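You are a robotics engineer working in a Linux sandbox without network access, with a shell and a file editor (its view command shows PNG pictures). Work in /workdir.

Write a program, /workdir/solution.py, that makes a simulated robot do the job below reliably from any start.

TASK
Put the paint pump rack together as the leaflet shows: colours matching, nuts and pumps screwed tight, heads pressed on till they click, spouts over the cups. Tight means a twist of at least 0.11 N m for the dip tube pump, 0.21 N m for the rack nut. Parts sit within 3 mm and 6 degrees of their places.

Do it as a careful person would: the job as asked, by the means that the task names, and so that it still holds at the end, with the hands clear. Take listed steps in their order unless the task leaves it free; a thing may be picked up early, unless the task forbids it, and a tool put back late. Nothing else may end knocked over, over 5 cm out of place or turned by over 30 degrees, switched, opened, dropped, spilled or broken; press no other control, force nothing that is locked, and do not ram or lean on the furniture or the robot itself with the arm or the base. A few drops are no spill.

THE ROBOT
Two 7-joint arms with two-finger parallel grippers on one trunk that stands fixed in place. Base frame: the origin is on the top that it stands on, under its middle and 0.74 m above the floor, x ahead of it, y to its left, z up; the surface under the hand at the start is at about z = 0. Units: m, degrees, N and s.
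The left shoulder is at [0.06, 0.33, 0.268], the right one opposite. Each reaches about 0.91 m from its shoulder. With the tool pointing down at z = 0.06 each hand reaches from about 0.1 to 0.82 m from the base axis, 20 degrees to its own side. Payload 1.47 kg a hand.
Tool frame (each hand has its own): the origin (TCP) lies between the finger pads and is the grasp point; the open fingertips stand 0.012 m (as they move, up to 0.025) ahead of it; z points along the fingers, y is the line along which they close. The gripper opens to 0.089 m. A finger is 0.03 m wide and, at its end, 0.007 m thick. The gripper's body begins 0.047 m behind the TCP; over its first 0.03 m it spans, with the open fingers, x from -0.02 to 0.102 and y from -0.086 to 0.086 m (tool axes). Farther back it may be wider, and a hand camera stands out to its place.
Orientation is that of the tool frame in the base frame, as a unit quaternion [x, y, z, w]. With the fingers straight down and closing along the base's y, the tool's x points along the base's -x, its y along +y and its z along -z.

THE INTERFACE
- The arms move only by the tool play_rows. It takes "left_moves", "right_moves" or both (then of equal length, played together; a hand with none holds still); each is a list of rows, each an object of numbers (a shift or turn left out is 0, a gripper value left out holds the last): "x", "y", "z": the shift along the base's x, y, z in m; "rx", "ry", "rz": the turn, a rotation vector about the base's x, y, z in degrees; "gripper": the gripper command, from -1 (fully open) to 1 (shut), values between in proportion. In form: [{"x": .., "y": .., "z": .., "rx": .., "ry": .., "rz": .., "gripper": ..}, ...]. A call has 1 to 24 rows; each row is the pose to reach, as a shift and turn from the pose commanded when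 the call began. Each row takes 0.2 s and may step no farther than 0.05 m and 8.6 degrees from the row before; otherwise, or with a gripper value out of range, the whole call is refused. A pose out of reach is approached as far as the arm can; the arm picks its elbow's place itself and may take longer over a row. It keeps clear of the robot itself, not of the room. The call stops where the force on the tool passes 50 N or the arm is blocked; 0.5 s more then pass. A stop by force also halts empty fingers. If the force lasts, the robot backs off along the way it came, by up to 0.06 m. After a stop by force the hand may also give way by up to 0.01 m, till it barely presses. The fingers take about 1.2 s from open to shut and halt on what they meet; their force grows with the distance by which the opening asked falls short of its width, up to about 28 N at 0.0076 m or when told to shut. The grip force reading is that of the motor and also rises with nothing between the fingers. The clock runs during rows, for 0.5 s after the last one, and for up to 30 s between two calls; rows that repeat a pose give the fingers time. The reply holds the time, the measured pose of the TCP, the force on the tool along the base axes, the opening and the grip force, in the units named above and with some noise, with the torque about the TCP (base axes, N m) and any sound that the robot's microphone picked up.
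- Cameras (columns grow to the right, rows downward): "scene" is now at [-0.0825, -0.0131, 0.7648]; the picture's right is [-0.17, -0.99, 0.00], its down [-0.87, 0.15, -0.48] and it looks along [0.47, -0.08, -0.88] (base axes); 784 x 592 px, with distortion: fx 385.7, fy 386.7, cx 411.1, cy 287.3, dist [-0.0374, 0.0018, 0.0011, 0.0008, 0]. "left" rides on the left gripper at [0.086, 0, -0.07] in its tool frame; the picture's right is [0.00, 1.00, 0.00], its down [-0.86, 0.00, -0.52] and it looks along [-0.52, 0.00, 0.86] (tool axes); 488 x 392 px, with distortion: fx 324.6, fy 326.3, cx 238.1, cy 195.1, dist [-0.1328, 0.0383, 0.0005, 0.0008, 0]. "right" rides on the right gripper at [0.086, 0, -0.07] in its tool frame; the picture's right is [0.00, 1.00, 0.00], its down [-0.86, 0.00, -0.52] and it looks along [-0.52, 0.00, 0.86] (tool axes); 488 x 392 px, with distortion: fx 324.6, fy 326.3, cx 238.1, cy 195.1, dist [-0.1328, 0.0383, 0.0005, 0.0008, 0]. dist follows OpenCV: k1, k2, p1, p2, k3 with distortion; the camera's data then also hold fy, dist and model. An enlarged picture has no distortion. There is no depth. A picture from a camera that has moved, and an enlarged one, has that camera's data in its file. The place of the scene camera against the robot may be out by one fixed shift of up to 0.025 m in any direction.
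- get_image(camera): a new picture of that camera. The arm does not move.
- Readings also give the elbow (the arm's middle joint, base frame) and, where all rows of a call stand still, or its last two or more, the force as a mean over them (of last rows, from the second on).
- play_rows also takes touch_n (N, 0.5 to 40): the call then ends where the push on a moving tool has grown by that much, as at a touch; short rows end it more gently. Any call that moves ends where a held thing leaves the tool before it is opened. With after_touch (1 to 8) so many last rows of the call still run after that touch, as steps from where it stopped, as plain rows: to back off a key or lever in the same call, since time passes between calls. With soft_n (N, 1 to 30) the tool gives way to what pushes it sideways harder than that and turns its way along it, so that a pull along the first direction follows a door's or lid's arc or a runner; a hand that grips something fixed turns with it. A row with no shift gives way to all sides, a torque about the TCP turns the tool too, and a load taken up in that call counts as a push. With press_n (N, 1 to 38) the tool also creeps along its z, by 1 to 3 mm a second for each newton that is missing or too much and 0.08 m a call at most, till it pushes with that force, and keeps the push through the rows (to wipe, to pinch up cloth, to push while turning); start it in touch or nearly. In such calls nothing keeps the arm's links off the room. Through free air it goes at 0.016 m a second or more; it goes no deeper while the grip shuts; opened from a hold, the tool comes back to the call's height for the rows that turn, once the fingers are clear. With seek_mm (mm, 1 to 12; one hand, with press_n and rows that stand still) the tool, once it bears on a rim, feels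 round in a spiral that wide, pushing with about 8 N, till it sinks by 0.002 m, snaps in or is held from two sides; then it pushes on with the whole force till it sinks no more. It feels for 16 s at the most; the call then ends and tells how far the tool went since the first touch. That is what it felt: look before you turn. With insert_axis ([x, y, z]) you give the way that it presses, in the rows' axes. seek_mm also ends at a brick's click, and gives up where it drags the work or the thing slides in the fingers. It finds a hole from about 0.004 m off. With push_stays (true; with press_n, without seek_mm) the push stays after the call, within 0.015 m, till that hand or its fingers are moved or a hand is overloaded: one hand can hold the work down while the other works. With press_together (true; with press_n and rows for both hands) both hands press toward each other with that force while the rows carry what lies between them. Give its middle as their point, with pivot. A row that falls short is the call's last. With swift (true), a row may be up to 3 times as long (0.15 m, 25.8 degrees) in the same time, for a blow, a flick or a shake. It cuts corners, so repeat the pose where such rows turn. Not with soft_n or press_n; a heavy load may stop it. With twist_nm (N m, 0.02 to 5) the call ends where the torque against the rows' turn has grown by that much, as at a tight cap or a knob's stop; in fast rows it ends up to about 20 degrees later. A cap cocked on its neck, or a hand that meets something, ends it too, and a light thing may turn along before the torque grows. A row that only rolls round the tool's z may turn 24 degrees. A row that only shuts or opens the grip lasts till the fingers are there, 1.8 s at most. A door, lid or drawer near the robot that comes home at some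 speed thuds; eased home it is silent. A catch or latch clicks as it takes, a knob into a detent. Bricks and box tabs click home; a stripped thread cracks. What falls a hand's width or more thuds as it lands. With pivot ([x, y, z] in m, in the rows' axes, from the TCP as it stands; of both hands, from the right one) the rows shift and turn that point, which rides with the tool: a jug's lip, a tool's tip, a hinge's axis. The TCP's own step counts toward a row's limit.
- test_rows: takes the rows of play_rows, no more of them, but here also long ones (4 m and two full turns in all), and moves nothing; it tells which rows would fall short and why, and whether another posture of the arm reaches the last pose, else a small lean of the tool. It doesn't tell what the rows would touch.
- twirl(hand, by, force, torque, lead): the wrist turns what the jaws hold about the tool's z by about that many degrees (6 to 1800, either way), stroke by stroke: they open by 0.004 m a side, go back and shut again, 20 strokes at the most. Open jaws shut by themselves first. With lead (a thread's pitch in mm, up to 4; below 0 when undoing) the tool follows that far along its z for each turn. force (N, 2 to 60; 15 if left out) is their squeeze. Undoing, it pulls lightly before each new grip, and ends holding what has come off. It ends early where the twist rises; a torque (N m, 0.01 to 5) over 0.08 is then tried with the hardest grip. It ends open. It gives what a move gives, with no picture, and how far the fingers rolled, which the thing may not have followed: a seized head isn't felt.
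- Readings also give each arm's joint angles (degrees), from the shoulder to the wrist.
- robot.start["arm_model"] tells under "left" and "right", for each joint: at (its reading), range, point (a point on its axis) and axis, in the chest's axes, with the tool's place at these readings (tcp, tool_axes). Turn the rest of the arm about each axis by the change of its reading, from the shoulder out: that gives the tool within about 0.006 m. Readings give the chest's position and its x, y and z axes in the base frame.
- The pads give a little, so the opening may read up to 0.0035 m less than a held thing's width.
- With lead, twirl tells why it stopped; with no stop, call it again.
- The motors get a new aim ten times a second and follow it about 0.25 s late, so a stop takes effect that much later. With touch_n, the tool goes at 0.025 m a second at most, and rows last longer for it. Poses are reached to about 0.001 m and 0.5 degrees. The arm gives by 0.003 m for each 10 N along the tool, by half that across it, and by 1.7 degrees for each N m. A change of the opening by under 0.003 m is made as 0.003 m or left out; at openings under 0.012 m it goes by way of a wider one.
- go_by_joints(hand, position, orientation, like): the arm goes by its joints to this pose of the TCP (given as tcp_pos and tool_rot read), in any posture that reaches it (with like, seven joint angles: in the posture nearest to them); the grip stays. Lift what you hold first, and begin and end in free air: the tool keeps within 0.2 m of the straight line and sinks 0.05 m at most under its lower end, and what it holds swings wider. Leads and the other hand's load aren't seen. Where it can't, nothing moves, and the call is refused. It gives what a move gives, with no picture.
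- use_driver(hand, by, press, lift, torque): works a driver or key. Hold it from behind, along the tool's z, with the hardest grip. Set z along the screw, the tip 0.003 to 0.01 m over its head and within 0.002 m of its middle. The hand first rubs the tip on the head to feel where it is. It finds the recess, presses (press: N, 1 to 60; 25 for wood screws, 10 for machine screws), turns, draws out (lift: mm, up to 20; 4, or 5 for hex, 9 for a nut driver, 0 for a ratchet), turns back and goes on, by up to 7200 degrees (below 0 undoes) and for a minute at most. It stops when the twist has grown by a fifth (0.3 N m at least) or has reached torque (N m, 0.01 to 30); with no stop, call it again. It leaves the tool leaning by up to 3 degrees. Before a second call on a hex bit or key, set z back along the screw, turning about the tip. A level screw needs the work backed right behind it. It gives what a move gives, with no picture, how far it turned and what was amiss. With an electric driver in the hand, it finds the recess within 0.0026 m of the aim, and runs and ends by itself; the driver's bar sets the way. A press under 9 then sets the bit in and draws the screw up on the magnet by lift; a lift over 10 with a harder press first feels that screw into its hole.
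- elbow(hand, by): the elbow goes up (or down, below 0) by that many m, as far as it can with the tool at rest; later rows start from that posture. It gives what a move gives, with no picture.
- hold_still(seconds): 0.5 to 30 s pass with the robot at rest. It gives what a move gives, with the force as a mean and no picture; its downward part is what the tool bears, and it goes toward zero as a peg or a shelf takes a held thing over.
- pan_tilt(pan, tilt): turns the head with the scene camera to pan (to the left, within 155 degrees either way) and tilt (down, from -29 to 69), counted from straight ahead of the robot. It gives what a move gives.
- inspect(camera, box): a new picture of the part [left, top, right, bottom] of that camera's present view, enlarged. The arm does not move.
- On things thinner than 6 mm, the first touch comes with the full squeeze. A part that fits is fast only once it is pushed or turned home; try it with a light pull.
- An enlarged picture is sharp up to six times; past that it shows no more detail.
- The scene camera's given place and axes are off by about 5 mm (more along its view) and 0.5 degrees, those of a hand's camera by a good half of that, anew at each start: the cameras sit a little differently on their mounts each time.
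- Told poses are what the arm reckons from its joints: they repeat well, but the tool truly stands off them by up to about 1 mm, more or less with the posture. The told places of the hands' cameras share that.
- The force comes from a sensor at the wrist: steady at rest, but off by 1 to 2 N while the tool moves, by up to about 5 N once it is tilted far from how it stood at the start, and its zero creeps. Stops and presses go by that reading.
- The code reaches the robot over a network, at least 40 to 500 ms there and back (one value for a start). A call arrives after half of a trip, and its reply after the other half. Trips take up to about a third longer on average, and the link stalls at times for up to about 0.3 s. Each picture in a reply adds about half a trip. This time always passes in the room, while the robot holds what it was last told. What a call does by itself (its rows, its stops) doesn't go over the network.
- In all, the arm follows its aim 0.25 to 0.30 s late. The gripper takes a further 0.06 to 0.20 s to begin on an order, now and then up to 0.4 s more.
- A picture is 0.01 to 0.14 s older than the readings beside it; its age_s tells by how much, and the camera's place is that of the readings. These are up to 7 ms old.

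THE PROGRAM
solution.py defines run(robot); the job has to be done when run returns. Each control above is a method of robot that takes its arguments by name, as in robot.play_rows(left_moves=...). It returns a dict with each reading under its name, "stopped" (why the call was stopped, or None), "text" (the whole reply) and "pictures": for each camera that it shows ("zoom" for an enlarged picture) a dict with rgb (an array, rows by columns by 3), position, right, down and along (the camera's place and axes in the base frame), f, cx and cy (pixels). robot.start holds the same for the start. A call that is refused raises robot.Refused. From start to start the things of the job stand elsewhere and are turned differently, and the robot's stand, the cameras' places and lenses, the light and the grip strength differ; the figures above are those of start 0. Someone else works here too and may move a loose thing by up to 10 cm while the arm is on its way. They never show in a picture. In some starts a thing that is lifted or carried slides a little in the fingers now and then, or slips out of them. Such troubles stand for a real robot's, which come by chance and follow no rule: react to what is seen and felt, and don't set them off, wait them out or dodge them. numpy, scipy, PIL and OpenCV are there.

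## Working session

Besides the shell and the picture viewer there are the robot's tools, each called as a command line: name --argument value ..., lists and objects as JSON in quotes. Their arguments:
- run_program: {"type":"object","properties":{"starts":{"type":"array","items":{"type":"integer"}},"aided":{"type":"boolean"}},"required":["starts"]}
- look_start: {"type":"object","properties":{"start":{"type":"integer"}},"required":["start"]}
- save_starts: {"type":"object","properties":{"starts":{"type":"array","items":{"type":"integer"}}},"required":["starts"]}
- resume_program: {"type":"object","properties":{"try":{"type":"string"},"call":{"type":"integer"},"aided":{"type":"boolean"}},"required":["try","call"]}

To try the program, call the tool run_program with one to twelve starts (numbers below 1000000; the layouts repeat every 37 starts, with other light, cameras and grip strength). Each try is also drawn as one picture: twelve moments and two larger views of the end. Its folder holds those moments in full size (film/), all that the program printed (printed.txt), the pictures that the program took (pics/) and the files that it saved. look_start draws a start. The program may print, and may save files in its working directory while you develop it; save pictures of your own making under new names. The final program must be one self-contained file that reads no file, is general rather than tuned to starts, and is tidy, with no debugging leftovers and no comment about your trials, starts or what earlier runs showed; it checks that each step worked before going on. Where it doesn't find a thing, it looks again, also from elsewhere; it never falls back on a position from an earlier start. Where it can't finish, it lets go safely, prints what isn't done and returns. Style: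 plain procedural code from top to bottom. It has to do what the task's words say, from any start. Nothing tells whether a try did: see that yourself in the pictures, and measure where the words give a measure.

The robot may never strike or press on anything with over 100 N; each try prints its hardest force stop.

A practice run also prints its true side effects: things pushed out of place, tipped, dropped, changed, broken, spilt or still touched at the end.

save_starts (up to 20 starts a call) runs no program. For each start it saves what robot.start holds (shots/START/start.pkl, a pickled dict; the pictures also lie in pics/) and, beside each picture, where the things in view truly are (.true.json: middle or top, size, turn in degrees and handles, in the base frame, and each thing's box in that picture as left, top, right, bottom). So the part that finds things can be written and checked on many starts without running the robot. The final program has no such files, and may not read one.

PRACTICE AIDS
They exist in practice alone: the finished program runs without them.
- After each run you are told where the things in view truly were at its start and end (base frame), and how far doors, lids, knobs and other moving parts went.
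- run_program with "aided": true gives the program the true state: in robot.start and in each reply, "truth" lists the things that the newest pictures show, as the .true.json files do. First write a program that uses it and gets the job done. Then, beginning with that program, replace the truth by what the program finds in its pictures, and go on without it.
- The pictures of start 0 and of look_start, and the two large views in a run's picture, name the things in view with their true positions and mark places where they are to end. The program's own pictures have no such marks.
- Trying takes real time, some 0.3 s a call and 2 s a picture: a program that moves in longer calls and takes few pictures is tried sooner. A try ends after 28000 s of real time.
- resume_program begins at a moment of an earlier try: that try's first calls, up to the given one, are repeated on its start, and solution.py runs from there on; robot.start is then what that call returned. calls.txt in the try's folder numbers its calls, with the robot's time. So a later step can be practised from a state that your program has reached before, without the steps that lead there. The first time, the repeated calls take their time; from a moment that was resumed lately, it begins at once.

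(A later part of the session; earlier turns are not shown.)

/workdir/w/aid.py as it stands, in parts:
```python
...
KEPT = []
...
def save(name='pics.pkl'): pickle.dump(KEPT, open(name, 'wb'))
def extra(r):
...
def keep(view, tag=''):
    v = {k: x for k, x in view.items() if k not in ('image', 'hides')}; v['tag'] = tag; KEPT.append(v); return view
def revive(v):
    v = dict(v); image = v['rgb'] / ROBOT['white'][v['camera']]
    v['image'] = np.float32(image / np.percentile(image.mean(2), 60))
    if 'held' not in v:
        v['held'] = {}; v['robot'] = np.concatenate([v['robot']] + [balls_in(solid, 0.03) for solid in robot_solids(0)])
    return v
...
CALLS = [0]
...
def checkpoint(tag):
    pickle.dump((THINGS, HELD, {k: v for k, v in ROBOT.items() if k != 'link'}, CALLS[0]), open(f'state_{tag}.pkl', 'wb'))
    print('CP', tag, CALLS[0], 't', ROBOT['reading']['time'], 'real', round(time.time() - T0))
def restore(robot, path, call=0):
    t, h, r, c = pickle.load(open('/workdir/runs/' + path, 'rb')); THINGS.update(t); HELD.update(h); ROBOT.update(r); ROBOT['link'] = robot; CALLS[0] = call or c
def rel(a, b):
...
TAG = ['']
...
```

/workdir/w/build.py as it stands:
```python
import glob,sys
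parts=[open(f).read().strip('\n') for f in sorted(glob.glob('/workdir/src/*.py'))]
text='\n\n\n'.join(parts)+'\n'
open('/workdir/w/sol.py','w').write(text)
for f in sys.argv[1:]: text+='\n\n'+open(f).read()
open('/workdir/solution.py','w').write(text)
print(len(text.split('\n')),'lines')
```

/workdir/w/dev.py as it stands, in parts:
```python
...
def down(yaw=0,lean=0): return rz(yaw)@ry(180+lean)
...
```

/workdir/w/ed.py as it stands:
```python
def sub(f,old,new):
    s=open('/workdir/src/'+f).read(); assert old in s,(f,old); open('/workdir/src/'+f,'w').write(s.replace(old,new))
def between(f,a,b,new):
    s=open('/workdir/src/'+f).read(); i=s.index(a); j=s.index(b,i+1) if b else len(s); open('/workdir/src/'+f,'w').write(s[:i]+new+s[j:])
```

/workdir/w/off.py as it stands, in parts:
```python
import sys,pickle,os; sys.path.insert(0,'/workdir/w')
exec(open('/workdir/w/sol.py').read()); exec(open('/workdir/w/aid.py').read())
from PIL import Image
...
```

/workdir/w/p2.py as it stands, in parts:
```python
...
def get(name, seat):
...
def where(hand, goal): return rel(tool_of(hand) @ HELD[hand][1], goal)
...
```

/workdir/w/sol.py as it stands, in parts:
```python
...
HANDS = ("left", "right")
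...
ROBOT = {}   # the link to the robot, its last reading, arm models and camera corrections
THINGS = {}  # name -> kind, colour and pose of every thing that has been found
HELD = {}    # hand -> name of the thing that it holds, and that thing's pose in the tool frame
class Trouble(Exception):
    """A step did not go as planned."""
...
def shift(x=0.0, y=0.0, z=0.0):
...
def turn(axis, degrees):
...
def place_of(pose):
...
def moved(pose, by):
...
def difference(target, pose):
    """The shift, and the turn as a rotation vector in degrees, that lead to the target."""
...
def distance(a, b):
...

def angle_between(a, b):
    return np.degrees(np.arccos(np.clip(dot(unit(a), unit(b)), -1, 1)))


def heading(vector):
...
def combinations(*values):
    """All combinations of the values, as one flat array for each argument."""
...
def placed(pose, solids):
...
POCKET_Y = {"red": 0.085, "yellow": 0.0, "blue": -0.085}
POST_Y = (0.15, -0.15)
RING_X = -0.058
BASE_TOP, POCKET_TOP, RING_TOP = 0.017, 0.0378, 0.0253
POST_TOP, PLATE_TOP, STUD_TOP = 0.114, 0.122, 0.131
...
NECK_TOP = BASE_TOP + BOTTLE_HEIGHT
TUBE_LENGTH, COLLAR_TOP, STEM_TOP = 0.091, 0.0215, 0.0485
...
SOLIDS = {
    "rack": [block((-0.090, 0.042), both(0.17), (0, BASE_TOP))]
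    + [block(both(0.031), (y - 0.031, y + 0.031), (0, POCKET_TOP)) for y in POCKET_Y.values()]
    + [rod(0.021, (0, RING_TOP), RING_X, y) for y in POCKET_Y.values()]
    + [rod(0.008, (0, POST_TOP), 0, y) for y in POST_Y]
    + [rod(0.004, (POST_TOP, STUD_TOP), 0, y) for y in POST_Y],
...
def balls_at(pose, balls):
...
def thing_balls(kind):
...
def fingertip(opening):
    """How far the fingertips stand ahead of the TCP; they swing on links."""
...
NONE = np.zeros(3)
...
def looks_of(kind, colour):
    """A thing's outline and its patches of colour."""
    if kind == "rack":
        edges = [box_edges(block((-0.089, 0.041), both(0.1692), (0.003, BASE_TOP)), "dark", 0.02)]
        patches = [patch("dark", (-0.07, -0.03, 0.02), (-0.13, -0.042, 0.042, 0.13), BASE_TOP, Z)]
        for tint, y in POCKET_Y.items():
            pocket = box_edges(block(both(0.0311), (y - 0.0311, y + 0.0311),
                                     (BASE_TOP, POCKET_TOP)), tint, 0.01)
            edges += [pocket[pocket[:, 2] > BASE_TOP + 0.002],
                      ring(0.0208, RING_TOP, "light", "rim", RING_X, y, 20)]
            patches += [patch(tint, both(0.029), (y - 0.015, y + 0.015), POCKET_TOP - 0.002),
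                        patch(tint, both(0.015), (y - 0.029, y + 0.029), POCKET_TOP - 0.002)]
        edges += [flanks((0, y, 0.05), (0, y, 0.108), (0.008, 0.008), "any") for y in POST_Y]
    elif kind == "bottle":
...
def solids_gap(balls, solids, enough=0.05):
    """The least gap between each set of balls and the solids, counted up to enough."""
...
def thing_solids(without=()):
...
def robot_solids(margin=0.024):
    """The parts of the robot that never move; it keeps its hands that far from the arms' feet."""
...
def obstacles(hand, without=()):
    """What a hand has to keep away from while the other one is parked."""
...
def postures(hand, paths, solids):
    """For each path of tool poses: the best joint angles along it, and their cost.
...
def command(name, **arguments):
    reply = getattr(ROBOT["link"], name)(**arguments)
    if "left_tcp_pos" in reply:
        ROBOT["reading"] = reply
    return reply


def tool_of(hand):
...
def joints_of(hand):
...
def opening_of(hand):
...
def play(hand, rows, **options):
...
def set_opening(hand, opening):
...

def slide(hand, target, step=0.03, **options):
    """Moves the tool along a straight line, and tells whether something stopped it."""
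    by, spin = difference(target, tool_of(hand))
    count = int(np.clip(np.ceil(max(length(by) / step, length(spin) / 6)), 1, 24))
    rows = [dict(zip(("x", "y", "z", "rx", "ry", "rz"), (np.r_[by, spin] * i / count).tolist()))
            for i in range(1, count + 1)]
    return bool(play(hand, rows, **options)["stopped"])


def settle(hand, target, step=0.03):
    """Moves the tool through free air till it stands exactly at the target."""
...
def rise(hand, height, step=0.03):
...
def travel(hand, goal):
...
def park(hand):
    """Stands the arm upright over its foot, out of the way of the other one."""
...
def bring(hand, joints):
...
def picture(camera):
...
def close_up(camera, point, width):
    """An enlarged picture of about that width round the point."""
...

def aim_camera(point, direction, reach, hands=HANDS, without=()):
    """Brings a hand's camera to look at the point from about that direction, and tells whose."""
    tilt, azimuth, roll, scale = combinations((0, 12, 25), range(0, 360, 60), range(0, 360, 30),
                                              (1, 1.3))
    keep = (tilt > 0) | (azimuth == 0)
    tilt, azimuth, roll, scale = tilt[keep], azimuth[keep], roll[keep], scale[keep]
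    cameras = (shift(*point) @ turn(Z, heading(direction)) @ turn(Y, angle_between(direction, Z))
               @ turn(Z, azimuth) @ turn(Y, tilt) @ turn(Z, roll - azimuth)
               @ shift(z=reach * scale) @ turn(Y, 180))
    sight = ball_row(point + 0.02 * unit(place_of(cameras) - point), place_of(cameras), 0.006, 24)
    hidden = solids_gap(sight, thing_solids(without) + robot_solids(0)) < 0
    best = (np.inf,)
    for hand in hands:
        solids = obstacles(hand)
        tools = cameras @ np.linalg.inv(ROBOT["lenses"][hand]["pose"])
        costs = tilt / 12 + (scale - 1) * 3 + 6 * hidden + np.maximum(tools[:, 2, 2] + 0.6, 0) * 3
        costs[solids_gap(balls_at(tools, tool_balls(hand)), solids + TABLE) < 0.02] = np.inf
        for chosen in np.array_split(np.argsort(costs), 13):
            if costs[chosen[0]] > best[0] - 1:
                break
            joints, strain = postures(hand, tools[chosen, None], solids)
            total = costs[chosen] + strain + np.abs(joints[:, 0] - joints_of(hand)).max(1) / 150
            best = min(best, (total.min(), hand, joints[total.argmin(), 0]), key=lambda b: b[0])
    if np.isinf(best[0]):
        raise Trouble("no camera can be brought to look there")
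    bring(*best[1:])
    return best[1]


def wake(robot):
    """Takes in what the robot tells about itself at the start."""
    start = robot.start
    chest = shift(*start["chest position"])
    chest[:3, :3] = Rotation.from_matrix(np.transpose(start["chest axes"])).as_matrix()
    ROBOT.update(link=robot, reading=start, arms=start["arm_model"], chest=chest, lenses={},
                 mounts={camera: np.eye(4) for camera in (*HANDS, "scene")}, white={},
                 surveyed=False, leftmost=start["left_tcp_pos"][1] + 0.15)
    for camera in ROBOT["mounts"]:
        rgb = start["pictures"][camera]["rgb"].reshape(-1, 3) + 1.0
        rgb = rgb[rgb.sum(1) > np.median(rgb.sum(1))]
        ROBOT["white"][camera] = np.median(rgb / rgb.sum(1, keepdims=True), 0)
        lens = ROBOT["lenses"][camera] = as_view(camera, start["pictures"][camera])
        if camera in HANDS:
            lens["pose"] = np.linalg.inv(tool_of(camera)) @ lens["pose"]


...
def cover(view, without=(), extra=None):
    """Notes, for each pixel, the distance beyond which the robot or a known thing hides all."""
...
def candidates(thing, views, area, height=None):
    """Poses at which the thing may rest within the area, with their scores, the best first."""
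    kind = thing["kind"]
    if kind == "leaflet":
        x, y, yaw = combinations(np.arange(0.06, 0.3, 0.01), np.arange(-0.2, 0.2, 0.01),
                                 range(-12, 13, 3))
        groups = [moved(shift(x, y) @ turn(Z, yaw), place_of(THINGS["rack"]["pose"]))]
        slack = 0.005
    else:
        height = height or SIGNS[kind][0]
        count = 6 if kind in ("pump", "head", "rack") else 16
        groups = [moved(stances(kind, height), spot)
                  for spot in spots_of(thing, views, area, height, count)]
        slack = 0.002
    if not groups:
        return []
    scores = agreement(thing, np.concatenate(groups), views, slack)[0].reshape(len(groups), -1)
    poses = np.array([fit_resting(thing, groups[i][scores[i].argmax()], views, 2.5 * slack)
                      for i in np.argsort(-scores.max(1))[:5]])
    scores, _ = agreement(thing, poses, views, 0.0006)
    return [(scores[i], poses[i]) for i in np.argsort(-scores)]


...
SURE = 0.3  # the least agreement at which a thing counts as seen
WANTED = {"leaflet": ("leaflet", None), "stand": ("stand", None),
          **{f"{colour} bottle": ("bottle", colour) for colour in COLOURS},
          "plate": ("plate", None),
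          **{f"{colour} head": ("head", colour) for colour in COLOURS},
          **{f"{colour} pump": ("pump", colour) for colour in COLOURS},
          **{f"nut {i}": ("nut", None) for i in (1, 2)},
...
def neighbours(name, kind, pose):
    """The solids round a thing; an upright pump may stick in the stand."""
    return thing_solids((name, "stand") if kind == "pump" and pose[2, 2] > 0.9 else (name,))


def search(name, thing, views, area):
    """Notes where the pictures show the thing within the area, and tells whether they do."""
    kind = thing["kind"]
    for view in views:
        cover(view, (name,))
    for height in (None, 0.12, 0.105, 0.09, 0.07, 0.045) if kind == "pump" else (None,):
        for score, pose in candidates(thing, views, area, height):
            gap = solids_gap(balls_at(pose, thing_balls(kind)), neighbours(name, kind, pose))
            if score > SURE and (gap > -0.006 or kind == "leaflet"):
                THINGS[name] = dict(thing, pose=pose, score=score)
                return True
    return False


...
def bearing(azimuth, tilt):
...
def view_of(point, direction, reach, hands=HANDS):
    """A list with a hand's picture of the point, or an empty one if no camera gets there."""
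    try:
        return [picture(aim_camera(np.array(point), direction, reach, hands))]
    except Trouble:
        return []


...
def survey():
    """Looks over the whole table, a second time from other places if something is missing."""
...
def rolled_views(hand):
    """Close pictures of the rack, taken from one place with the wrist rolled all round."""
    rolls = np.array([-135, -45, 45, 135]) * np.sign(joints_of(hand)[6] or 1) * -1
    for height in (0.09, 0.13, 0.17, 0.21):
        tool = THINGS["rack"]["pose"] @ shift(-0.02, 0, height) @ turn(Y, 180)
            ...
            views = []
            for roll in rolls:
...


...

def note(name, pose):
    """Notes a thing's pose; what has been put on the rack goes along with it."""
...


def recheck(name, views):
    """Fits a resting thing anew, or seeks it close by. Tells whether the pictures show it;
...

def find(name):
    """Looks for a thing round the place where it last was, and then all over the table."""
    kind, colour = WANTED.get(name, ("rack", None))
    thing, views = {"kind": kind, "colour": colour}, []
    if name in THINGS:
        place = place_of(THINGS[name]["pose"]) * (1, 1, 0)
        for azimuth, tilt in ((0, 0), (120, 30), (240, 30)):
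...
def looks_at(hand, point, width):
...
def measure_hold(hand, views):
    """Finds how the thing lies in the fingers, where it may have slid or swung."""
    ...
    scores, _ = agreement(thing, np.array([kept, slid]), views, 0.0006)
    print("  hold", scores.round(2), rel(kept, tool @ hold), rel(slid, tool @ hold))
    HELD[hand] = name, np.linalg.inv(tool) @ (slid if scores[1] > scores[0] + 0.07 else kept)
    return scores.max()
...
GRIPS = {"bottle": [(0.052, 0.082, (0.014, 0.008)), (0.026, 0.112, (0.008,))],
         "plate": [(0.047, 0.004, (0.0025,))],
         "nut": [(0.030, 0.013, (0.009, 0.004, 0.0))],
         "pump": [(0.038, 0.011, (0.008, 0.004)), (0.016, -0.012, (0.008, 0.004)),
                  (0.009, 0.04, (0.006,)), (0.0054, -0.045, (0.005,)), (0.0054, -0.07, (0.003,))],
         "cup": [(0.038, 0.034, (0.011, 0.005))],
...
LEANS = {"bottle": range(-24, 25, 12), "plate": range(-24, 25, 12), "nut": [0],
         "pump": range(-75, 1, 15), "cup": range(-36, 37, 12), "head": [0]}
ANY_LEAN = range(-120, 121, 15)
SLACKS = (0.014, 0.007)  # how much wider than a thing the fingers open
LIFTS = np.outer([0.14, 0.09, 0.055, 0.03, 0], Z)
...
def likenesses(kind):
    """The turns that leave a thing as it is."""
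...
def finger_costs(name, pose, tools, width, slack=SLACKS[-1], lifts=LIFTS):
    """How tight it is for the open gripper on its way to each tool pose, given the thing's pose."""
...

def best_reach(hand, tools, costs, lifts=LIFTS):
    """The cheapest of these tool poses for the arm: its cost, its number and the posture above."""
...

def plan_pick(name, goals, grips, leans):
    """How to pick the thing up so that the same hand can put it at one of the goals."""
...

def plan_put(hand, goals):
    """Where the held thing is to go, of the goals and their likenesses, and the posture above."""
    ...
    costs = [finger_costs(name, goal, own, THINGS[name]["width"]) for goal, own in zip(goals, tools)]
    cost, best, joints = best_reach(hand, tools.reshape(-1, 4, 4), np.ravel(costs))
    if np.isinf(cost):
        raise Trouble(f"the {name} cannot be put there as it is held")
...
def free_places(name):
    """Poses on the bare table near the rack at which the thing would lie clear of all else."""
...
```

```bash
cd /workdir && cat > /tmp/e.py <<'EOF'
import sys; sys.path.insert(0,'/workdir/w')
from ed import *
sub('10_head.py','''def angle_between(a, b):''','''def alike(a, b, reach, degrees):
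    """Whether the poses are within that distance and angle of each other."""
    trace = (a[..., :3, :3] * b[..., :3, :3]).sum((-1, -2))
    return (distance(a, b) < reach) & (trace > 1 + 2 * np.cos(np.radians(degrees)))


def angle_between(a, b):''')
sub('40_motion.py','''        ROBOT["reading"] = reply
    return reply''','''        ROBOT["reading"] = reply
    ROBOT["sounds"] += "".join(reply["text"].partition("heard:")[2].splitlines()[:1])
    return reply''')
sub('40_motion.py','''def slide(hand, target''','''def row_of(by, spin):
    return dict(zip(("x", "y", "z", "rx", "ry", "rz"), np.r_[by, spin].tolist()))


def slide(hand, target''')
sub('40_motion.py','''    rows = [dict(zip(("x", "y", "z", "rx", "ry", "rz"), (np.r_[by, spin] * i / count).tolist()))
            for i in range(1, count + 1)]
''','''    rows = [row_of(by * i / count, spin * i / count) for i in range(1, count + 1)]
''')
sub('50_camera.py','''                 surveyed=False, leftmost''','''                 sounds="", failures=[], surveyed=False, leftmost''')
sub('50_camera.py','''def aim_camera(point, direction, reach, hands=HANDS, without=()):''','''def aim_camera(point, direction, reach, hands):''')
sub('50_camera.py','''thing_solids(without) + robot_solids(0)) < 0''','''thing_solids() + robot_solids(0)) < 0''')
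sub('75_watch.py','''aim_camera(np.array(point), direction, reach, hands))''','''aim_camera(np.array(point), direction, reach, list(HELD) or hands))''')
sub('75_watch.py','''    rolls = np.array([-135, -45, 45, 135]) * np.sign(joints_of(hand)[6] or 1) * -1
''','''    rolls = np.copysign(1, joints_of(hand)[6]) * np.array([135, 45, -45, -135])
''')
sub('75_watch.py','''    print("  hold", scores.round(2), rel(kept, tool @ hold), rel(slid, tool @ hold))
''','')
sub('60_see.py','''        slack = 0.005
    else:''','''        slack = 0.005
    elif kind == "rack" and any("seat" in part for part in THINGS.values()):
        x, y = combinations(*[np.arange(-0.12, 0.121, 0.008)] * 2)
        groups = [moved(thing["pose"] @ turn(Z, yaw), np.c_[x, y, 0 * x])
                  for yaw in range(-28, 29, 4)]
        slack = 0.004
    else:''')
sub('75_watch.py','''    kind, colour = WANTED.get(name, ("rack", None))
    thing, views = {"kind": kind, "colour": colour}, []
    if name in THINGS:
''','''    thing, views = THINGS.get(name) or dict(zip(("kind", "colour"), WANTED[name])), []
    if name in THINGS:
''')
sub('70_find.py','''                THINGS[name] = dict(thing, pose=pose, score=score)
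''','''                THINGS[name] = thing
                note(name, pose)
''')
sub('70_find.py','''    return thing_solids((name, "stand") if kind == "pump" and pose[2, 2] > 0.9 else (name,))
''','''    if kind == "rack":
        return []
    return thing_solids((name, "stand") if kind == "pump" and pose[2, 2] > 0.9 else (name,))
''')
s=open('/workdir/src/75_watch.py').read(); i=s.index('def note('); j=s.index('def recheck(')
note=s[i:j]; open('/workdir/src/75_watch.py','w').write(s[:i]+s[j:])
sub('70_find.py','def search(name',note+'def search(name')
between('80_plan.py','def best_reach','def plan_pick','''def best_reach(hand, tools, costs, lifts=LIFTS, wrist=None):
    """The cheapest of these tool poses for the arm: its cost, its number and the posture above.
    Poses that have gone wrong before are left out."""
    for failed, tool in ROBOT["failures"]:
        if failed == hand:
            costs = np.where(alike(tools, tool, 0.015, 20), np.inf, costs)
            costs = costs + (distance(tools, tool) < 0.05)
    order = np.argsort(costs)[:24]
    order = order[np.isfinite(costs[order])]
    if not len(order):
        return np.inf, None, None
    joints, strain = postures(hand, moved(tools[order, None], lifts), obstacles(hand))
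    rolls = joints[:, 0, 6]
    total = costs[order] + strain + (np.abs(rolls - joints_of(hand)[6]) / 600 if wrist is None
                                     else np.abs(rolls - wrist) / 25)
    return total.min(), order[total.argmin()], joints[total.argmin(), 0]


''')
sub('80_plan.py','''def plan_put(hand, goals):''','''def plan_put(hand, goals, wrist):''')
sub('80_plan.py','''np.ravel(costs))
    if np.isinf(cost):''','''np.ravel(costs), wrist=wrist)
    if np.isinf(cost):''')
EOF
python3 /tmp/e.py
cat > src/85_handle.py <<'EOF'
# ---------------------------------------------------------------- picking and carrying

def holds(hand, width):
    return abs(opening_of(hand) - width) < min(0.007, 0.7 * width)


def held_pose(hand):
    return tool_of(hand) @ HELD[hand][1]


def tool_for(hand, pose, height=0.0):
    """The tool's pose at which the held thing is that high over the pose."""
    return moved(pose, height * Z) @ np.linalg.inv(HELD[hand][1])


def let_go(hand):
    pose, (name, _) = held_pose(hand), HELD.pop(hand)
    THINGS[name]["pose"] = pose
    set_opening(hand, THINGS[name]["width"] + SLACKS[-1])


def check_grip(hand):
    name = HELD[hand][0]
    if not holds(hand, THINGS[name]["width"]):
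        raise Trouble(f"the {name} has slipped in the fingers")


def loose_things_near(point, reach):
    gaps = {name: solids_gap(np.r_[point, 0][None], placed(thing["pose"], SOLIDS[thing["kind"]]), 1)
            for name, thing in THINGS.items() if "seat" not in thing and name != "leaflet"}
    return sorted((name for name in gaps if gaps[name] < reach), key=gaps.get)


def look_round(hand, name):
    """Checks a thing and its neighbours from above; tells whether all is as it was noted."""
    place = place_of(THINGS[name]["pose"])
    views = [picture(hand), close_up("scene", place, 0.35)]
    near = {other: THINGS[other]["pose"] for other in loose_things_near(place, 0.11)}
    if not recheck(name, views):
        find(name)
        return False
    for other in near:
        if other != name:
            recheck(other, views)
    return all(distance(THINGS[other]["pose"], pose) < 0.006 for other, pose in near.items())


def grasp(name, plan):
    """Picks the thing up as planned, unless it turns out to lie elsewhere; tells which."""
    hand, lifts, width = plan["hand"], plan["lifts"], plan["width"]
    ROBOT["attempt"] = hand, THINGS[name]["pose"] @ plan["grip"]
    bring(hand, plan["joints"])
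    set_opening(hand, width + plan["slack"])
    if not look_round(hand, name):
        return False
    before = THINGS[name]["pose"]
    if any(slide(hand, moved(before @ plan["grip"], lift), touch_n=6) for lift in lifts[2:4]):
        raise Trouble(f"something is in the way above the {name}")
    seen = recheck(name, looks_at(hand, place_of(before), 0.16))
    if seen is not False and distance(THINGS[name]["pose"], before) < 0.005:
        tool = THINGS[name]["pose"] @ plan["grip"]
        settle(hand, moved(tool, lifts[3]))
        if slide(hand, tool, touch_n=5) and distance(tool, tool_of(hand)) > 0.002:
            raise Trouble(f"the fingers do not get round the {name}")
        set_opening(hand, width - 0.012)
        if not holds(hand, width):
            set_opening(hand, width + plan["slack"])
            raise Trouble(f"the fingers have missed the {name}")
        THINGS[name]["width"] = width
        HELD[hand], ROBOT["attempt"] = (name, np.linalg.inv(plan["grip"])), None
    else:
        tool, lifts = before @ plan["grip"], lifts[:3]
    for lift in lifts[3::-1]:
        slide(hand, moved(tool, lift), 0.015)
        if hand in HELD:
            check_grip(hand)
    return hand in HELD


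def watch(hand, point, width):
    """Looks how the held thing lies in the fingers and where the rack stands."""
    check_grip(hand)
    views = looks_at(hand, point, width)
    measure_hold(hand, views)
    if recheck("rack", views) is False:
        find("rack")
    return views


def carry(hand, goals_of, wrist=None):
    """Takes the held thing to high above one of its goals, and returns that goal."""
    name = HELD[hand][0]
    for _ in range(4):
        rack, hold = THINGS["rack"]["pose"], HELD[hand][1]
        goal, joints = plan_put(hand, goals_of(name), wrist)
        ROBOT["attempt"] = hand, tool_for(hand, goal)
        travel(hand, joints)
        watch(hand, place_of(goal) + 0.05 * Z, 0.4)
        if (alike(rack, THINGS["rack"]["pose"], 0.006, 3) and alike(hold, HELD[hand][1], 0.006, 4)
                and alike(tool_of(hand), tool_for(hand, goal, LIFTS[0, 2]), 0.02, 8)):
            return goal
    raise Trouble(f"the {name} or the rack keeps shifting")


def set_down(hand):
    """Puts the held thing on a free spot of the table."""
    goal = carry(hand, free_places)
    slide(hand, tool_for(hand, goal, 0.02), touch_n=6)
    slide(hand, tool_for(hand, goal, -0.008), 0.003, touch_n=3)
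    let_go(hand)
    rise(hand, 0.12)


def make_room(name):
    """Moves the thing to where it is easier to take, or else one that is in its way."""
    for other in [name] + loose_things_near(place_of(THINGS[name]["pose"]), 0.18):
        kind = THINGS[other]["kind"]
        if kind in GRIPS and (other == name or hampers(other, name)):
            plan = plan_pick(other, free_places(other), GRIPS[kind], ANY_LEAN)
            if plan:
                if grasp(other, plan):
                    set_down(plan["hand"])
                return
    ROBOT["failures"].clear()
    raise Trouble(f"there is no way to take hold of the {name}")


def hampers(other, name):
    balls = balls_at(THINGS[name]["pose"], thing_balls(THINGS[name]["kind"]))
    return solids_gap(balls, placed(THINGS[other]["pose"], SOLIDS[THINGS[other]["kind"]])) < 0.045
EOF
cat > src/90_job.py <<'EOF'
# ---------------------------------------------------------------- fitting the parts

# For each kind: its height on the finished rack, the height at which it comes to rest before
# it is screwed or pressed home, the height at which it may first touch, and its play sideways.
FITS = {"bottle": (BASE_TOP, BASE_TOP, POCKET_TOP, 0.0018),
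        "plate": (POST_TOP, POST_TOP, NECK_TOP, 0.0012),
        "nut": (PLATE_TOP, STUD_TOP, STUD_TOP, 0.0013),
        "pump": (0.124, 0.1315, NECK_TOP + TUBE_LENGTH, 0.002),
        "cup": (BASE_TOP, BASE_TOP, RING_TOP, 0.0018),
        "head": (0.160, 0.171, 0.1725, 0.0014)}
THREADS = {"nut": (1.5, 0.29), "pump": (4.0, 0.16)}  # pitch in mm, and the twist to reach in N m
WOUND_BACK = -110  # an angle of the wrist that leaves room to start a thread


def seats_of(name):
    """The free places at which the part may come to rest on the rack."""
    kind, colour = WANTED[name]
    ys = {"plate": [0], "nut": POST_Y, "cup": [*POCKET_Y.values()]}.get(kind) or [POCKET_Y[colour]]
    taken = [part["seat"][1, 3] for part in THINGS.values()
             if part["kind"] == kind and "seat" in part]
    ys = [y for y in ys if all(abs(y - other) > 0.02 for other in taken)]
    return (THINGS["rack"]["pose"] @ shift(RING_X * (kind == "cup"), ys, FITS[kind][1])
            @ turn(Z, 180))


def aim_of(name, rough, views=()):
    """The part's exact goal near a rough one; bottles and pumps have some play on the rack."""
    kind, colour = WANTED[name]
    poses = (seats_of(name)[:, None] @ likenesses(kind)).reshape(-1, 4, 4)
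    goal = poses[np.abs(poses - rough).sum((1, 2)).argmin()]
    if kind in ("pump", "head") and views:
        below = THINGS[f"{colour} {'bottle' if kind == 'pump' else 'pump'}"]
        pose, _ = fit(below, below["pose"], views, (0.001, 0.001, 0, 0, 0, 0), 0.002)
        goal = moved(goal, place_of(pose) - place_of(below["pose"]))
    return goal


def take(name):
    """Gets the part into a hand in such a way that it can be fitted, and tells which hand."""
    kind = WANTED[name][0]
    for _ in range(8):
        plan = plan_pick(name, seats_of(name), GRIPS[kind][:1], LEANS[kind])
        if not plan:
            make_room(name)
        elif grasp(name, plan):
            return plan["hand"]
    raise Trouble(f"the {name} could not be picked up")


def hover(hand, name):
    """Brings the held part to just above the rack, and returns its goal there."""
    kind = WANTED[name][0]
    clear = FITS[kind][2] - FITS[kind][1] + 0.006
    for _ in range(3):
        goal = aim_of(name, carry(hand, seats_of, WOUND_BACK if kind == "nut" else None))
        tool = tool_for(hand, goal, clear + 0.004)
        if slide(hand, tool, touch_n=6):
            check_grip(hand)
            raise Trouble(f"something is in the way of the {name}")
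        views = watch(hand, place_of(goal) + clear * Z, 0.3 if kind == "plate" else 0.17)
        goal = aim_of(name, goal, views)
        if alike(tool_of(hand), tool_for(hand, goal, clear + 0.004), 0.008, 5):
            settle(hand, tool_for(hand, goal, clear))
            return goal
        rise(hand, 0.06)
    raise Trouble(f"the {name} or the rack keeps shifting")


def height_over(hand, goal):
    return place_of(held_pose(hand))[2] - place_of(goal)[2]


def feel_in(hand, name, goal, has_taken):
    """Lowers the part at its goal, and then at places round it, till it takes."""
    play_room = FITS[WANTED[name][0]][3]
    offsets = [NONE] + [ring * play_room * bearing(azimuth + 30 * ring, 90)
                        for ring in (1, 1.8) for azimuth in (0, 180, 120, 300, 240, 60)]
    for offset in offsets:
        aim = moved(goal, offset)
        if offset.any():
            rise(hand, 0.003)
            slide(hand, tool_for(hand, aim, height_over(hand, goal)))
        slide(hand, tool_for(hand, aim, -0.005), 0.004, touch_n=4)
        check_grip(hand)
        if has_taken(hand, aim):
            return
    raise Trouble(f"the {name} does not go in")


def is_down(hand, goal):
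    return height_over(hand, goal) < 0.0035


def roll(hand, degrees):
    """Turns the held part clockwise about its own axis under a light push."""
    steps = np.linspace(0, degrees, 25)[1:]
    pivot = place_of(held_pose(hand)) - place_of(tool_of(hand))
    play(hand, [{"rz": -step} for step in steps.tolist()], press_n=5, pivot=pivot.tolist())


def thread_takes(hand, goal):
    """Turns the part against its thread, and tells whether that draws it down."""
    if not is_down(hand, goal):
        return False
    play(hand, [{}] * 5, press_n=5)
    before = height_over(hand, goal)
    roll(hand, 200)
    if height_over(hand, goal) < before - 0.0005:
        return True
    roll(hand, -200)
    return False


def push_straight(hand, tool, most, deepest):
    """Pushes down along the tool pose's line till a click is heard, which it tells, or till the
    force or depth is reached. The arm would bend aside under the load, so each step is righted."""
    for _ in range(45):
        by, spin = difference(tool, tool_of(hand))
        if clicked() or ROBOT["reading"][hand + "_force"][2] > most or by[2] > deepest:
            break
        if play(hand, [row_of(by * (0.8, 0.8, 0) - 0.0015 * Z, 0.8 * spin)])["stopped"]:
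            break
    return clicked()


def clicked():
    return "snap" in ROBOT["sounds"] or "click" in ROBOT["sounds"]


def ease_off(hand, tool):
    """Takes the push away again, along the same line."""
    for _ in range(12):
        force = ROBOT["reading"][hand + "_force"][2]
        if force < 4:
            return
        by, spin = difference(tool, tool_of(hand))
        play(hand, [row_of(by * (1, 1, 0) + min(0.0004 * force, 0.005) * Z, spin)])


def stem_enters(hand, goal):
    """Pushes the head on, and tells whether it has gone over the stem."""
    tool, before = tool_for(hand, goal), height_over(hand, goal)
    entered = push_straight(hand, tool, 19, 0.014) or height_over(hand, goal) < before - 0.0025
    if entered:
        push_straight(hand, tool, 38, 0.014)
    ease_off(hand, tool)
    return entered


def upright_tool(hand, point):
    """The tool pointing down at the point, turned as it is now."""
    return shift(*point) @ turn(Z, heading(tool_of(hand)[:3, 1]) - 90) @ turn(Y, 180)


def thumb_press(hand, name):
    """Presses a head home with the shut fingertips."""
    top = place_of(THINGS[name]["pose"]) * (1, 1, 0) + (FITS["head"][0] + 0.027) * Z
    tool = upright_tool(hand, top + fingertip(0) * Z)
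    rise(hand, 0.045)
    set_opening(hand, 0)
    settle(hand, moved(tool, 0.016 * Z))
    slide(hand, tool, 0.003, touch_n=4)
    push_straight(hand, tool, 45, 0.003)
    ease_off(hand, tool)
    if not clicked():
        raise Trouble(f"the {name} does not click on")


def grip_from_above(name):
    """Takes a pump that sits loose in its bottle by the collar; returns the hand and the goal."""
    width = GRIPS["pump"][0][0]
    grip = shift(z=0.005 + fingertip(width)) @ turn(Y, 180)
    goal = seats_of(name)[0]
    tools = goal @ likenesses("pump") @ grip
    costs = finger_costs(name, goal, tools, width)
    reaches = {hand: best_reach(hand, tools, costs, wrist=WOUND_BACK) for hand in HANDS}
    hand = min(HANDS, key=lambda hand: reaches[hand][0])
    cost, best, joints = reaches[hand]
    if np.isinf(cost):
        raise Trouble(f"no hand gets at the {name} from above")
    ROBOT["attempt"] = hand, tools[best]
    bring(hand, joints)
    set_opening(hand, width + SLACKS[0])
    goal = tools[best] @ np.linalg.inv(grip)
    for height, extent in ((LIFTS[0, 2], 0.4), (0.03, 0.17)):
        slide(hand, moved(goal @ grip, height * Z), touch_n=6)
        views = looks_at(hand, place_of(goal) + 0.01 * Z, extent)
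        if recheck("rack", views) is False:
            raise Trouble("the rack is no longer in its place")
        goal = aim_of(name, goal, views)
    settle(hand, moved(goal @ grip, 0.03 * Z))
    if slide(hand, goal @ grip, touch_n=5):
        raise Trouble(f"the fingers do not get round the {name}")
    set_opening(hand, width - 0.012)
    HELD[hand] = name, np.linalg.inv(grip)
    check_grip(hand)
    return hand, goal


def tighten(hand, name):
    """Screws a part whose thread has taken down till the twist has grown enough."""
    kind, pose = WANTED[name][0], THINGS[name]["pose"]
    pitch, torque = THREADS[kind]
    lowest = FITS[kind][0] + 0.004 + fingertip(THINGS[name]["width"])
    height = place_of(pose)[2] - FITS[kind][0] + lowest + 0.001
    for _ in range(8):
        settle(hand, upright_tool(hand, np.r_[place_of(pose)[:2], height]))
        reply = command("twirl", hand=hand, by=1800, lead=pitch, torque=torque)
        if "torque asked" in (reply["stopped"] or ""):
            return
        if "hold nothing" in (reply["stopped"] or ""):
            break
        height = max(place_of(tool_of(hand))[2], lowest)
    raise Trouble(f"the {name} does not get tight")


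def check_seat(hand, name, goal):
    """Looks whether a part that has been let go sits in its place, and notes it there."""
    thing = THINGS[name]
    home = goal.copy()
    home[2, 3] = FITS[thing["kind"]][0]
    thing["pose"] = home
    seat = np.linalg.inv(THINGS["rack"]["pose"]) @ home
    views = looks_at(hand, place_of(home) + 0.02 * Z, 0.38 if name == "plate" else 0.25)
    recheck("rack", views)
    for view in views:
        cover(view, (name,))
    pose, _ = fit(thing, THINGS["rack"]["pose"] @ seat, views, (0.002, 0.002, 0.002, 1, 1, 2), 0.003)
    (score,), _ = agreement(thing, pose[None], views, 0.0006)
    if score < 0.6 * SURE or not alike(pose, THINGS["rack"]["pose"] @ seat, 0.004, 6):
        raise Trouble(f"the {name} is not seen in its place")
    thing["seat"] = seat
    note("rack", THINGS["rack"]["pose"])


def mount(name):
    """Takes a part from the table and fits it to the rack."""
    kind = WANTED[name][0]
    hand = take(name)
    goal = hover(hand, name)
    ROBOT["sounds"] = ""
    feel_in(hand, name, goal, {"nut": thread_takes, "head": stem_enters}.get(kind, is_down))
    let_go(hand)
    if kind == "pump":
        rise(hand, 0.12)
        hand, goal = grip_from_above(name)
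        slide(hand, tool_for(hand, goal, -0.005), 0.003, touch_n=3)
        if not any(thread_takes(hand, goal) for _ in range(3)):
            raise Trouble(f"the thread of the {name} does not take")
        let_go(hand)
    if kind in THREADS:
        tighten(hand, name)
    if kind == "head" and not clicked():
        thumb_press(hand, name)
    rise(hand, 0.1)
    check_seat(hand, name, goal)


# ---------------------------------------------------------------- the job

STEPS = [name for kind in ("bottle", "plate", "nut", "pump", "cup", "head")
         for name in WANTED if WANTED[name][0] == kind]


def recover():
    """Gets the hands clear after a mishap, and looks for whatever has left them."""
    lost = []
    for hand in HANDS:
        if hand in HELD and not holds(hand, THINGS[HELD[hand][0]]["width"]):
            lost.append(HELD[hand][0])
            let_go(hand)
        if place_of(tool_of(hand))[2] < 0.28:
            rise(hand, 0.12, 0.01)
        if hand in HELD:
            set_down(hand)
    for name in lost:
        find(name)


def run(robot):
    wake(robot)
    survey()
    for name in STEPS:
        for _ in range(4):
            ROBOT["attempt"] = None
            try:
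                if name not in THINGS:
                    find(name)
                mount(name)
                break
            except Trouble as trouble:
                print(f"{name}: {trouble}")
                if ROBOT["attempt"]:
                    ROBOT["failures"].append(ROBOT["attempt"])
                recover()
        else:
            print("Not done:", ", ".join(STEPS[STEPS.index(name):]))
            break
    for hand in HANDS:
        park(hand)
EOF
cat > w/log.py <<'EOF'
# ---- logging overlay
LOG = []
def log(*a): print('%6.0f' % ROBOT['reading']['time'], *a, flush=True)
def wrap(name, before=None, after=None):
    f = globals()[name]
    def g(*a, **k):
        c = before(*a, **k) if before else None
        r = f(*a, **k)
        if after: after(r, c, *a, **k)
        return r
    globals()[name] = g
def _mount_before(name):
    TAG[0] = name; checkpoint(name.replace(' ', '_'))
wrap('mount', _mount_before)
wrap('plan_pick', lambda *a: time.process_time(), lambda r, c, name, goals, grips, leans: log(' plan', name, 'relay' if leans is ANY_LEAN else '', r and (r['hand'], round(float(r['cost']), 1), r['slack'], r['width'], 'lean', round(float(angle_between(r['grip'][:3, 2], -Z))), 'way', r['lifts'][3].round(3).tolist()), 'cpu %.1f' % (time.process_time() - c)))
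def _recheck_after(r, c, name, views):
    d = rel(THINGS[name]['pose'], c)
    if r is not True or np.abs(d[0]).max() > 1.5 or np.abs(d[1]).max() > 2: log('  recheck', name, r, d)
wrap('recheck', lambda name, views: THINGS[name]['pose'], _recheck_after)
wrap('measure_hold', lambda hand, views: held_pose(hand), lambda r, c, hand, views: log('  hold %.2f' % r, rel(held_pose(hand), c), 'w', opening_of(hand)))
wrap('find', lambda name: log('  find', name), lambda r, c, name: log('  found', name, place_of(THINGS[name]['pose']).round(3), THINGS[name]['pose'][:3, 2].round(2)))
for _n in ('is_down', 'thread_takes', 'stem_enters'):
    wrap(_n, None, lambda r, c, hand, goal, n=_n: log('  ' + n, bool(r), rel(held_pose(hand), goal)[0], 'F', ROBOT['reading'][hand + '_force'], 'w', opening_of(hand), ROBOT['sounds']))
wrap('push_straight', None, lambda r, c, hand, tool, *a: log('  push', r, rel(tool_of(hand), tool)[0], 'F', ROBOT['reading'][hand + '_force']))
wrap('set_down', lambda hand: log('  set_down', HELD[hand][0]))
_command2 = command
def command(name, **kw):
    r = _command2(name, **kw)
    x = extra(r) if 'left_tcp_pos' in r else ''
    if name == 'twirl': log('  twirl', 'z %.4f' % place_of(tool_of(kw['hand']))[2], x[:230])
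    elif x and not ('as much as was asked' in x and 'heard' not in x and kw.get('touch_n', 9) < 5) and name in ('play_rows', 'go_by_joints'): log('  !', name, x[:200])
    return r
_fit = fit
def fit(*a, **k):
    r = _fit(*a, **k); LOG[:] = [(a[1], r[0])]; return r
_agreement = agreement
SC = [0]
def agreement(*a):
    r = _agreement(*a); SC[0] = (r[0].max(), r[1].max()); return r
_check_seat = check_seat
def check_seat(hand, name, goal):
    try: _check_seat(hand, name, goal)
    finally: log('  seat', name, rel(LOG[0][1], LOG[0][0]), 'score %.2f seen %.2f' % SC[0])
wrap('survey', None, lambda r, c: (log('survey missing', [n for n in WANTED if n not in THINGS]), checkpoint('survey')))
_run = run
def run(robot):
    try: _run(robot)
    finally: checkpoint('end'); save()
EOF
python3 w/build.py w/aid.py w/log.py && python3 -m pyflakes w/sol.py; df -h /workdir | tail -1; du -sh runs
```

```text
2021 lines
/dev/vda        252G  3.1G   79G   4% /
1.6G	runs
python3.13: No module named pyflakes
```

```bash
cd /workdir && cat > /tmp/e.py <<'EOF'
import sys; sys.path.insert(0,'/workdir/w')
from ed import *
between('90_job.py','def run(robot):',None,'''def missing():
    return [name for name in STEPS if "seat" not in THINGS.get(name, {})]


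def assemble():
    for name in missing():
        for _ in range(4):
            ROBOT["attempt"] = None
            try:
                if name not in THINGS:
                    find(name)
                mount(name)
                break
            except Trouble as trouble:
                print(f"{name}: {trouble}")
                if ROBOT["attempt"]:
                    ROBOT["failures"].append(ROBOT["attempt"])
                recover()
        else:
            return


def run(robot):
    wake(robot)
    try:
        survey()
        assemble()
    except Trouble as trouble:
        print(trouble)
    for hand in HANDS:
        park(hand)
    print(f"Not done: {', '.join(missing())}." if missing() else "The rack is put together.")
''')
s=open('/workdir/w/aid.py').read()
s=s.replace("""    v = {k: x for k, x in view.items() if k not in ('image', 'hides')}; v['tag'] = tag; KEPT.append(v); return view""","""    v = {k: x for k, x in view.items() if k not in ('image', 'hides', 'rgb')}; v['tag'] = tag; v['robot'] = np.float32(v['robot'])
    v['jpg'] = cv2.imencode('.jpg', view['rgb'], [cv2.IMWRITE_JPEG_QUALITY, 97, cv2.IMWRITE_JPEG_SAMPLING_FACTOR, cv2.IMWRITE_JPEG_SAMPLING_FACTOR_444])[1]
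    KEPT.append(v); return view""")
s=s.replace("""    v = dict(v); image = v['rgb']""","""    v = dict(v)
    if 'jpg' in v: v['rgb'] = cv2.imdecode(v['jpg'], 1)
    image = v['rgb']""")
s=s.replace("""ROBOT['link'] = robot; CALLS[0] = call or c""","""ROBOT['link'] = robot; CALLS[0] = call or c; ROBOT.setdefault('sounds', ''); ROBOT.setdefault('failures', [])""")
s=s.replace("""    pickle.dump((THINGS, HELD, {k: v for k, v in ROBOT.items() if k != 'link'}, CALLS[0]), open(f'state_{tag}.pkl', 'wb'))""","""    R = {k: v for k, v in ROBOT.items() if k != 'link'}; R['reading'] = {k: v for k, v in R['reading'].items() if k != 'pictures'}
    R['lenses'] = {c: {k: (np.zeros(v.shape, bool) if k == 'image' else v) for k, v in l.items() if k not in ('rgb', 'hides')} for c, l in R['lenses'].items()}
    pickle.dump((THINGS, HELD, R, CALLS[0]), open(f'state_{tag}_{CALLS[0]}.pkl', 'wb'))""")
open('/workdir/w/aid.py','w').write(s)
EOF
python3 /tmp/e.py; python3 w/build.py w/aid.py w/log.py; python3 -c "import ast;ast.parse(open('/workdir/solution.py').read())"
```

```text
2038 lines
```

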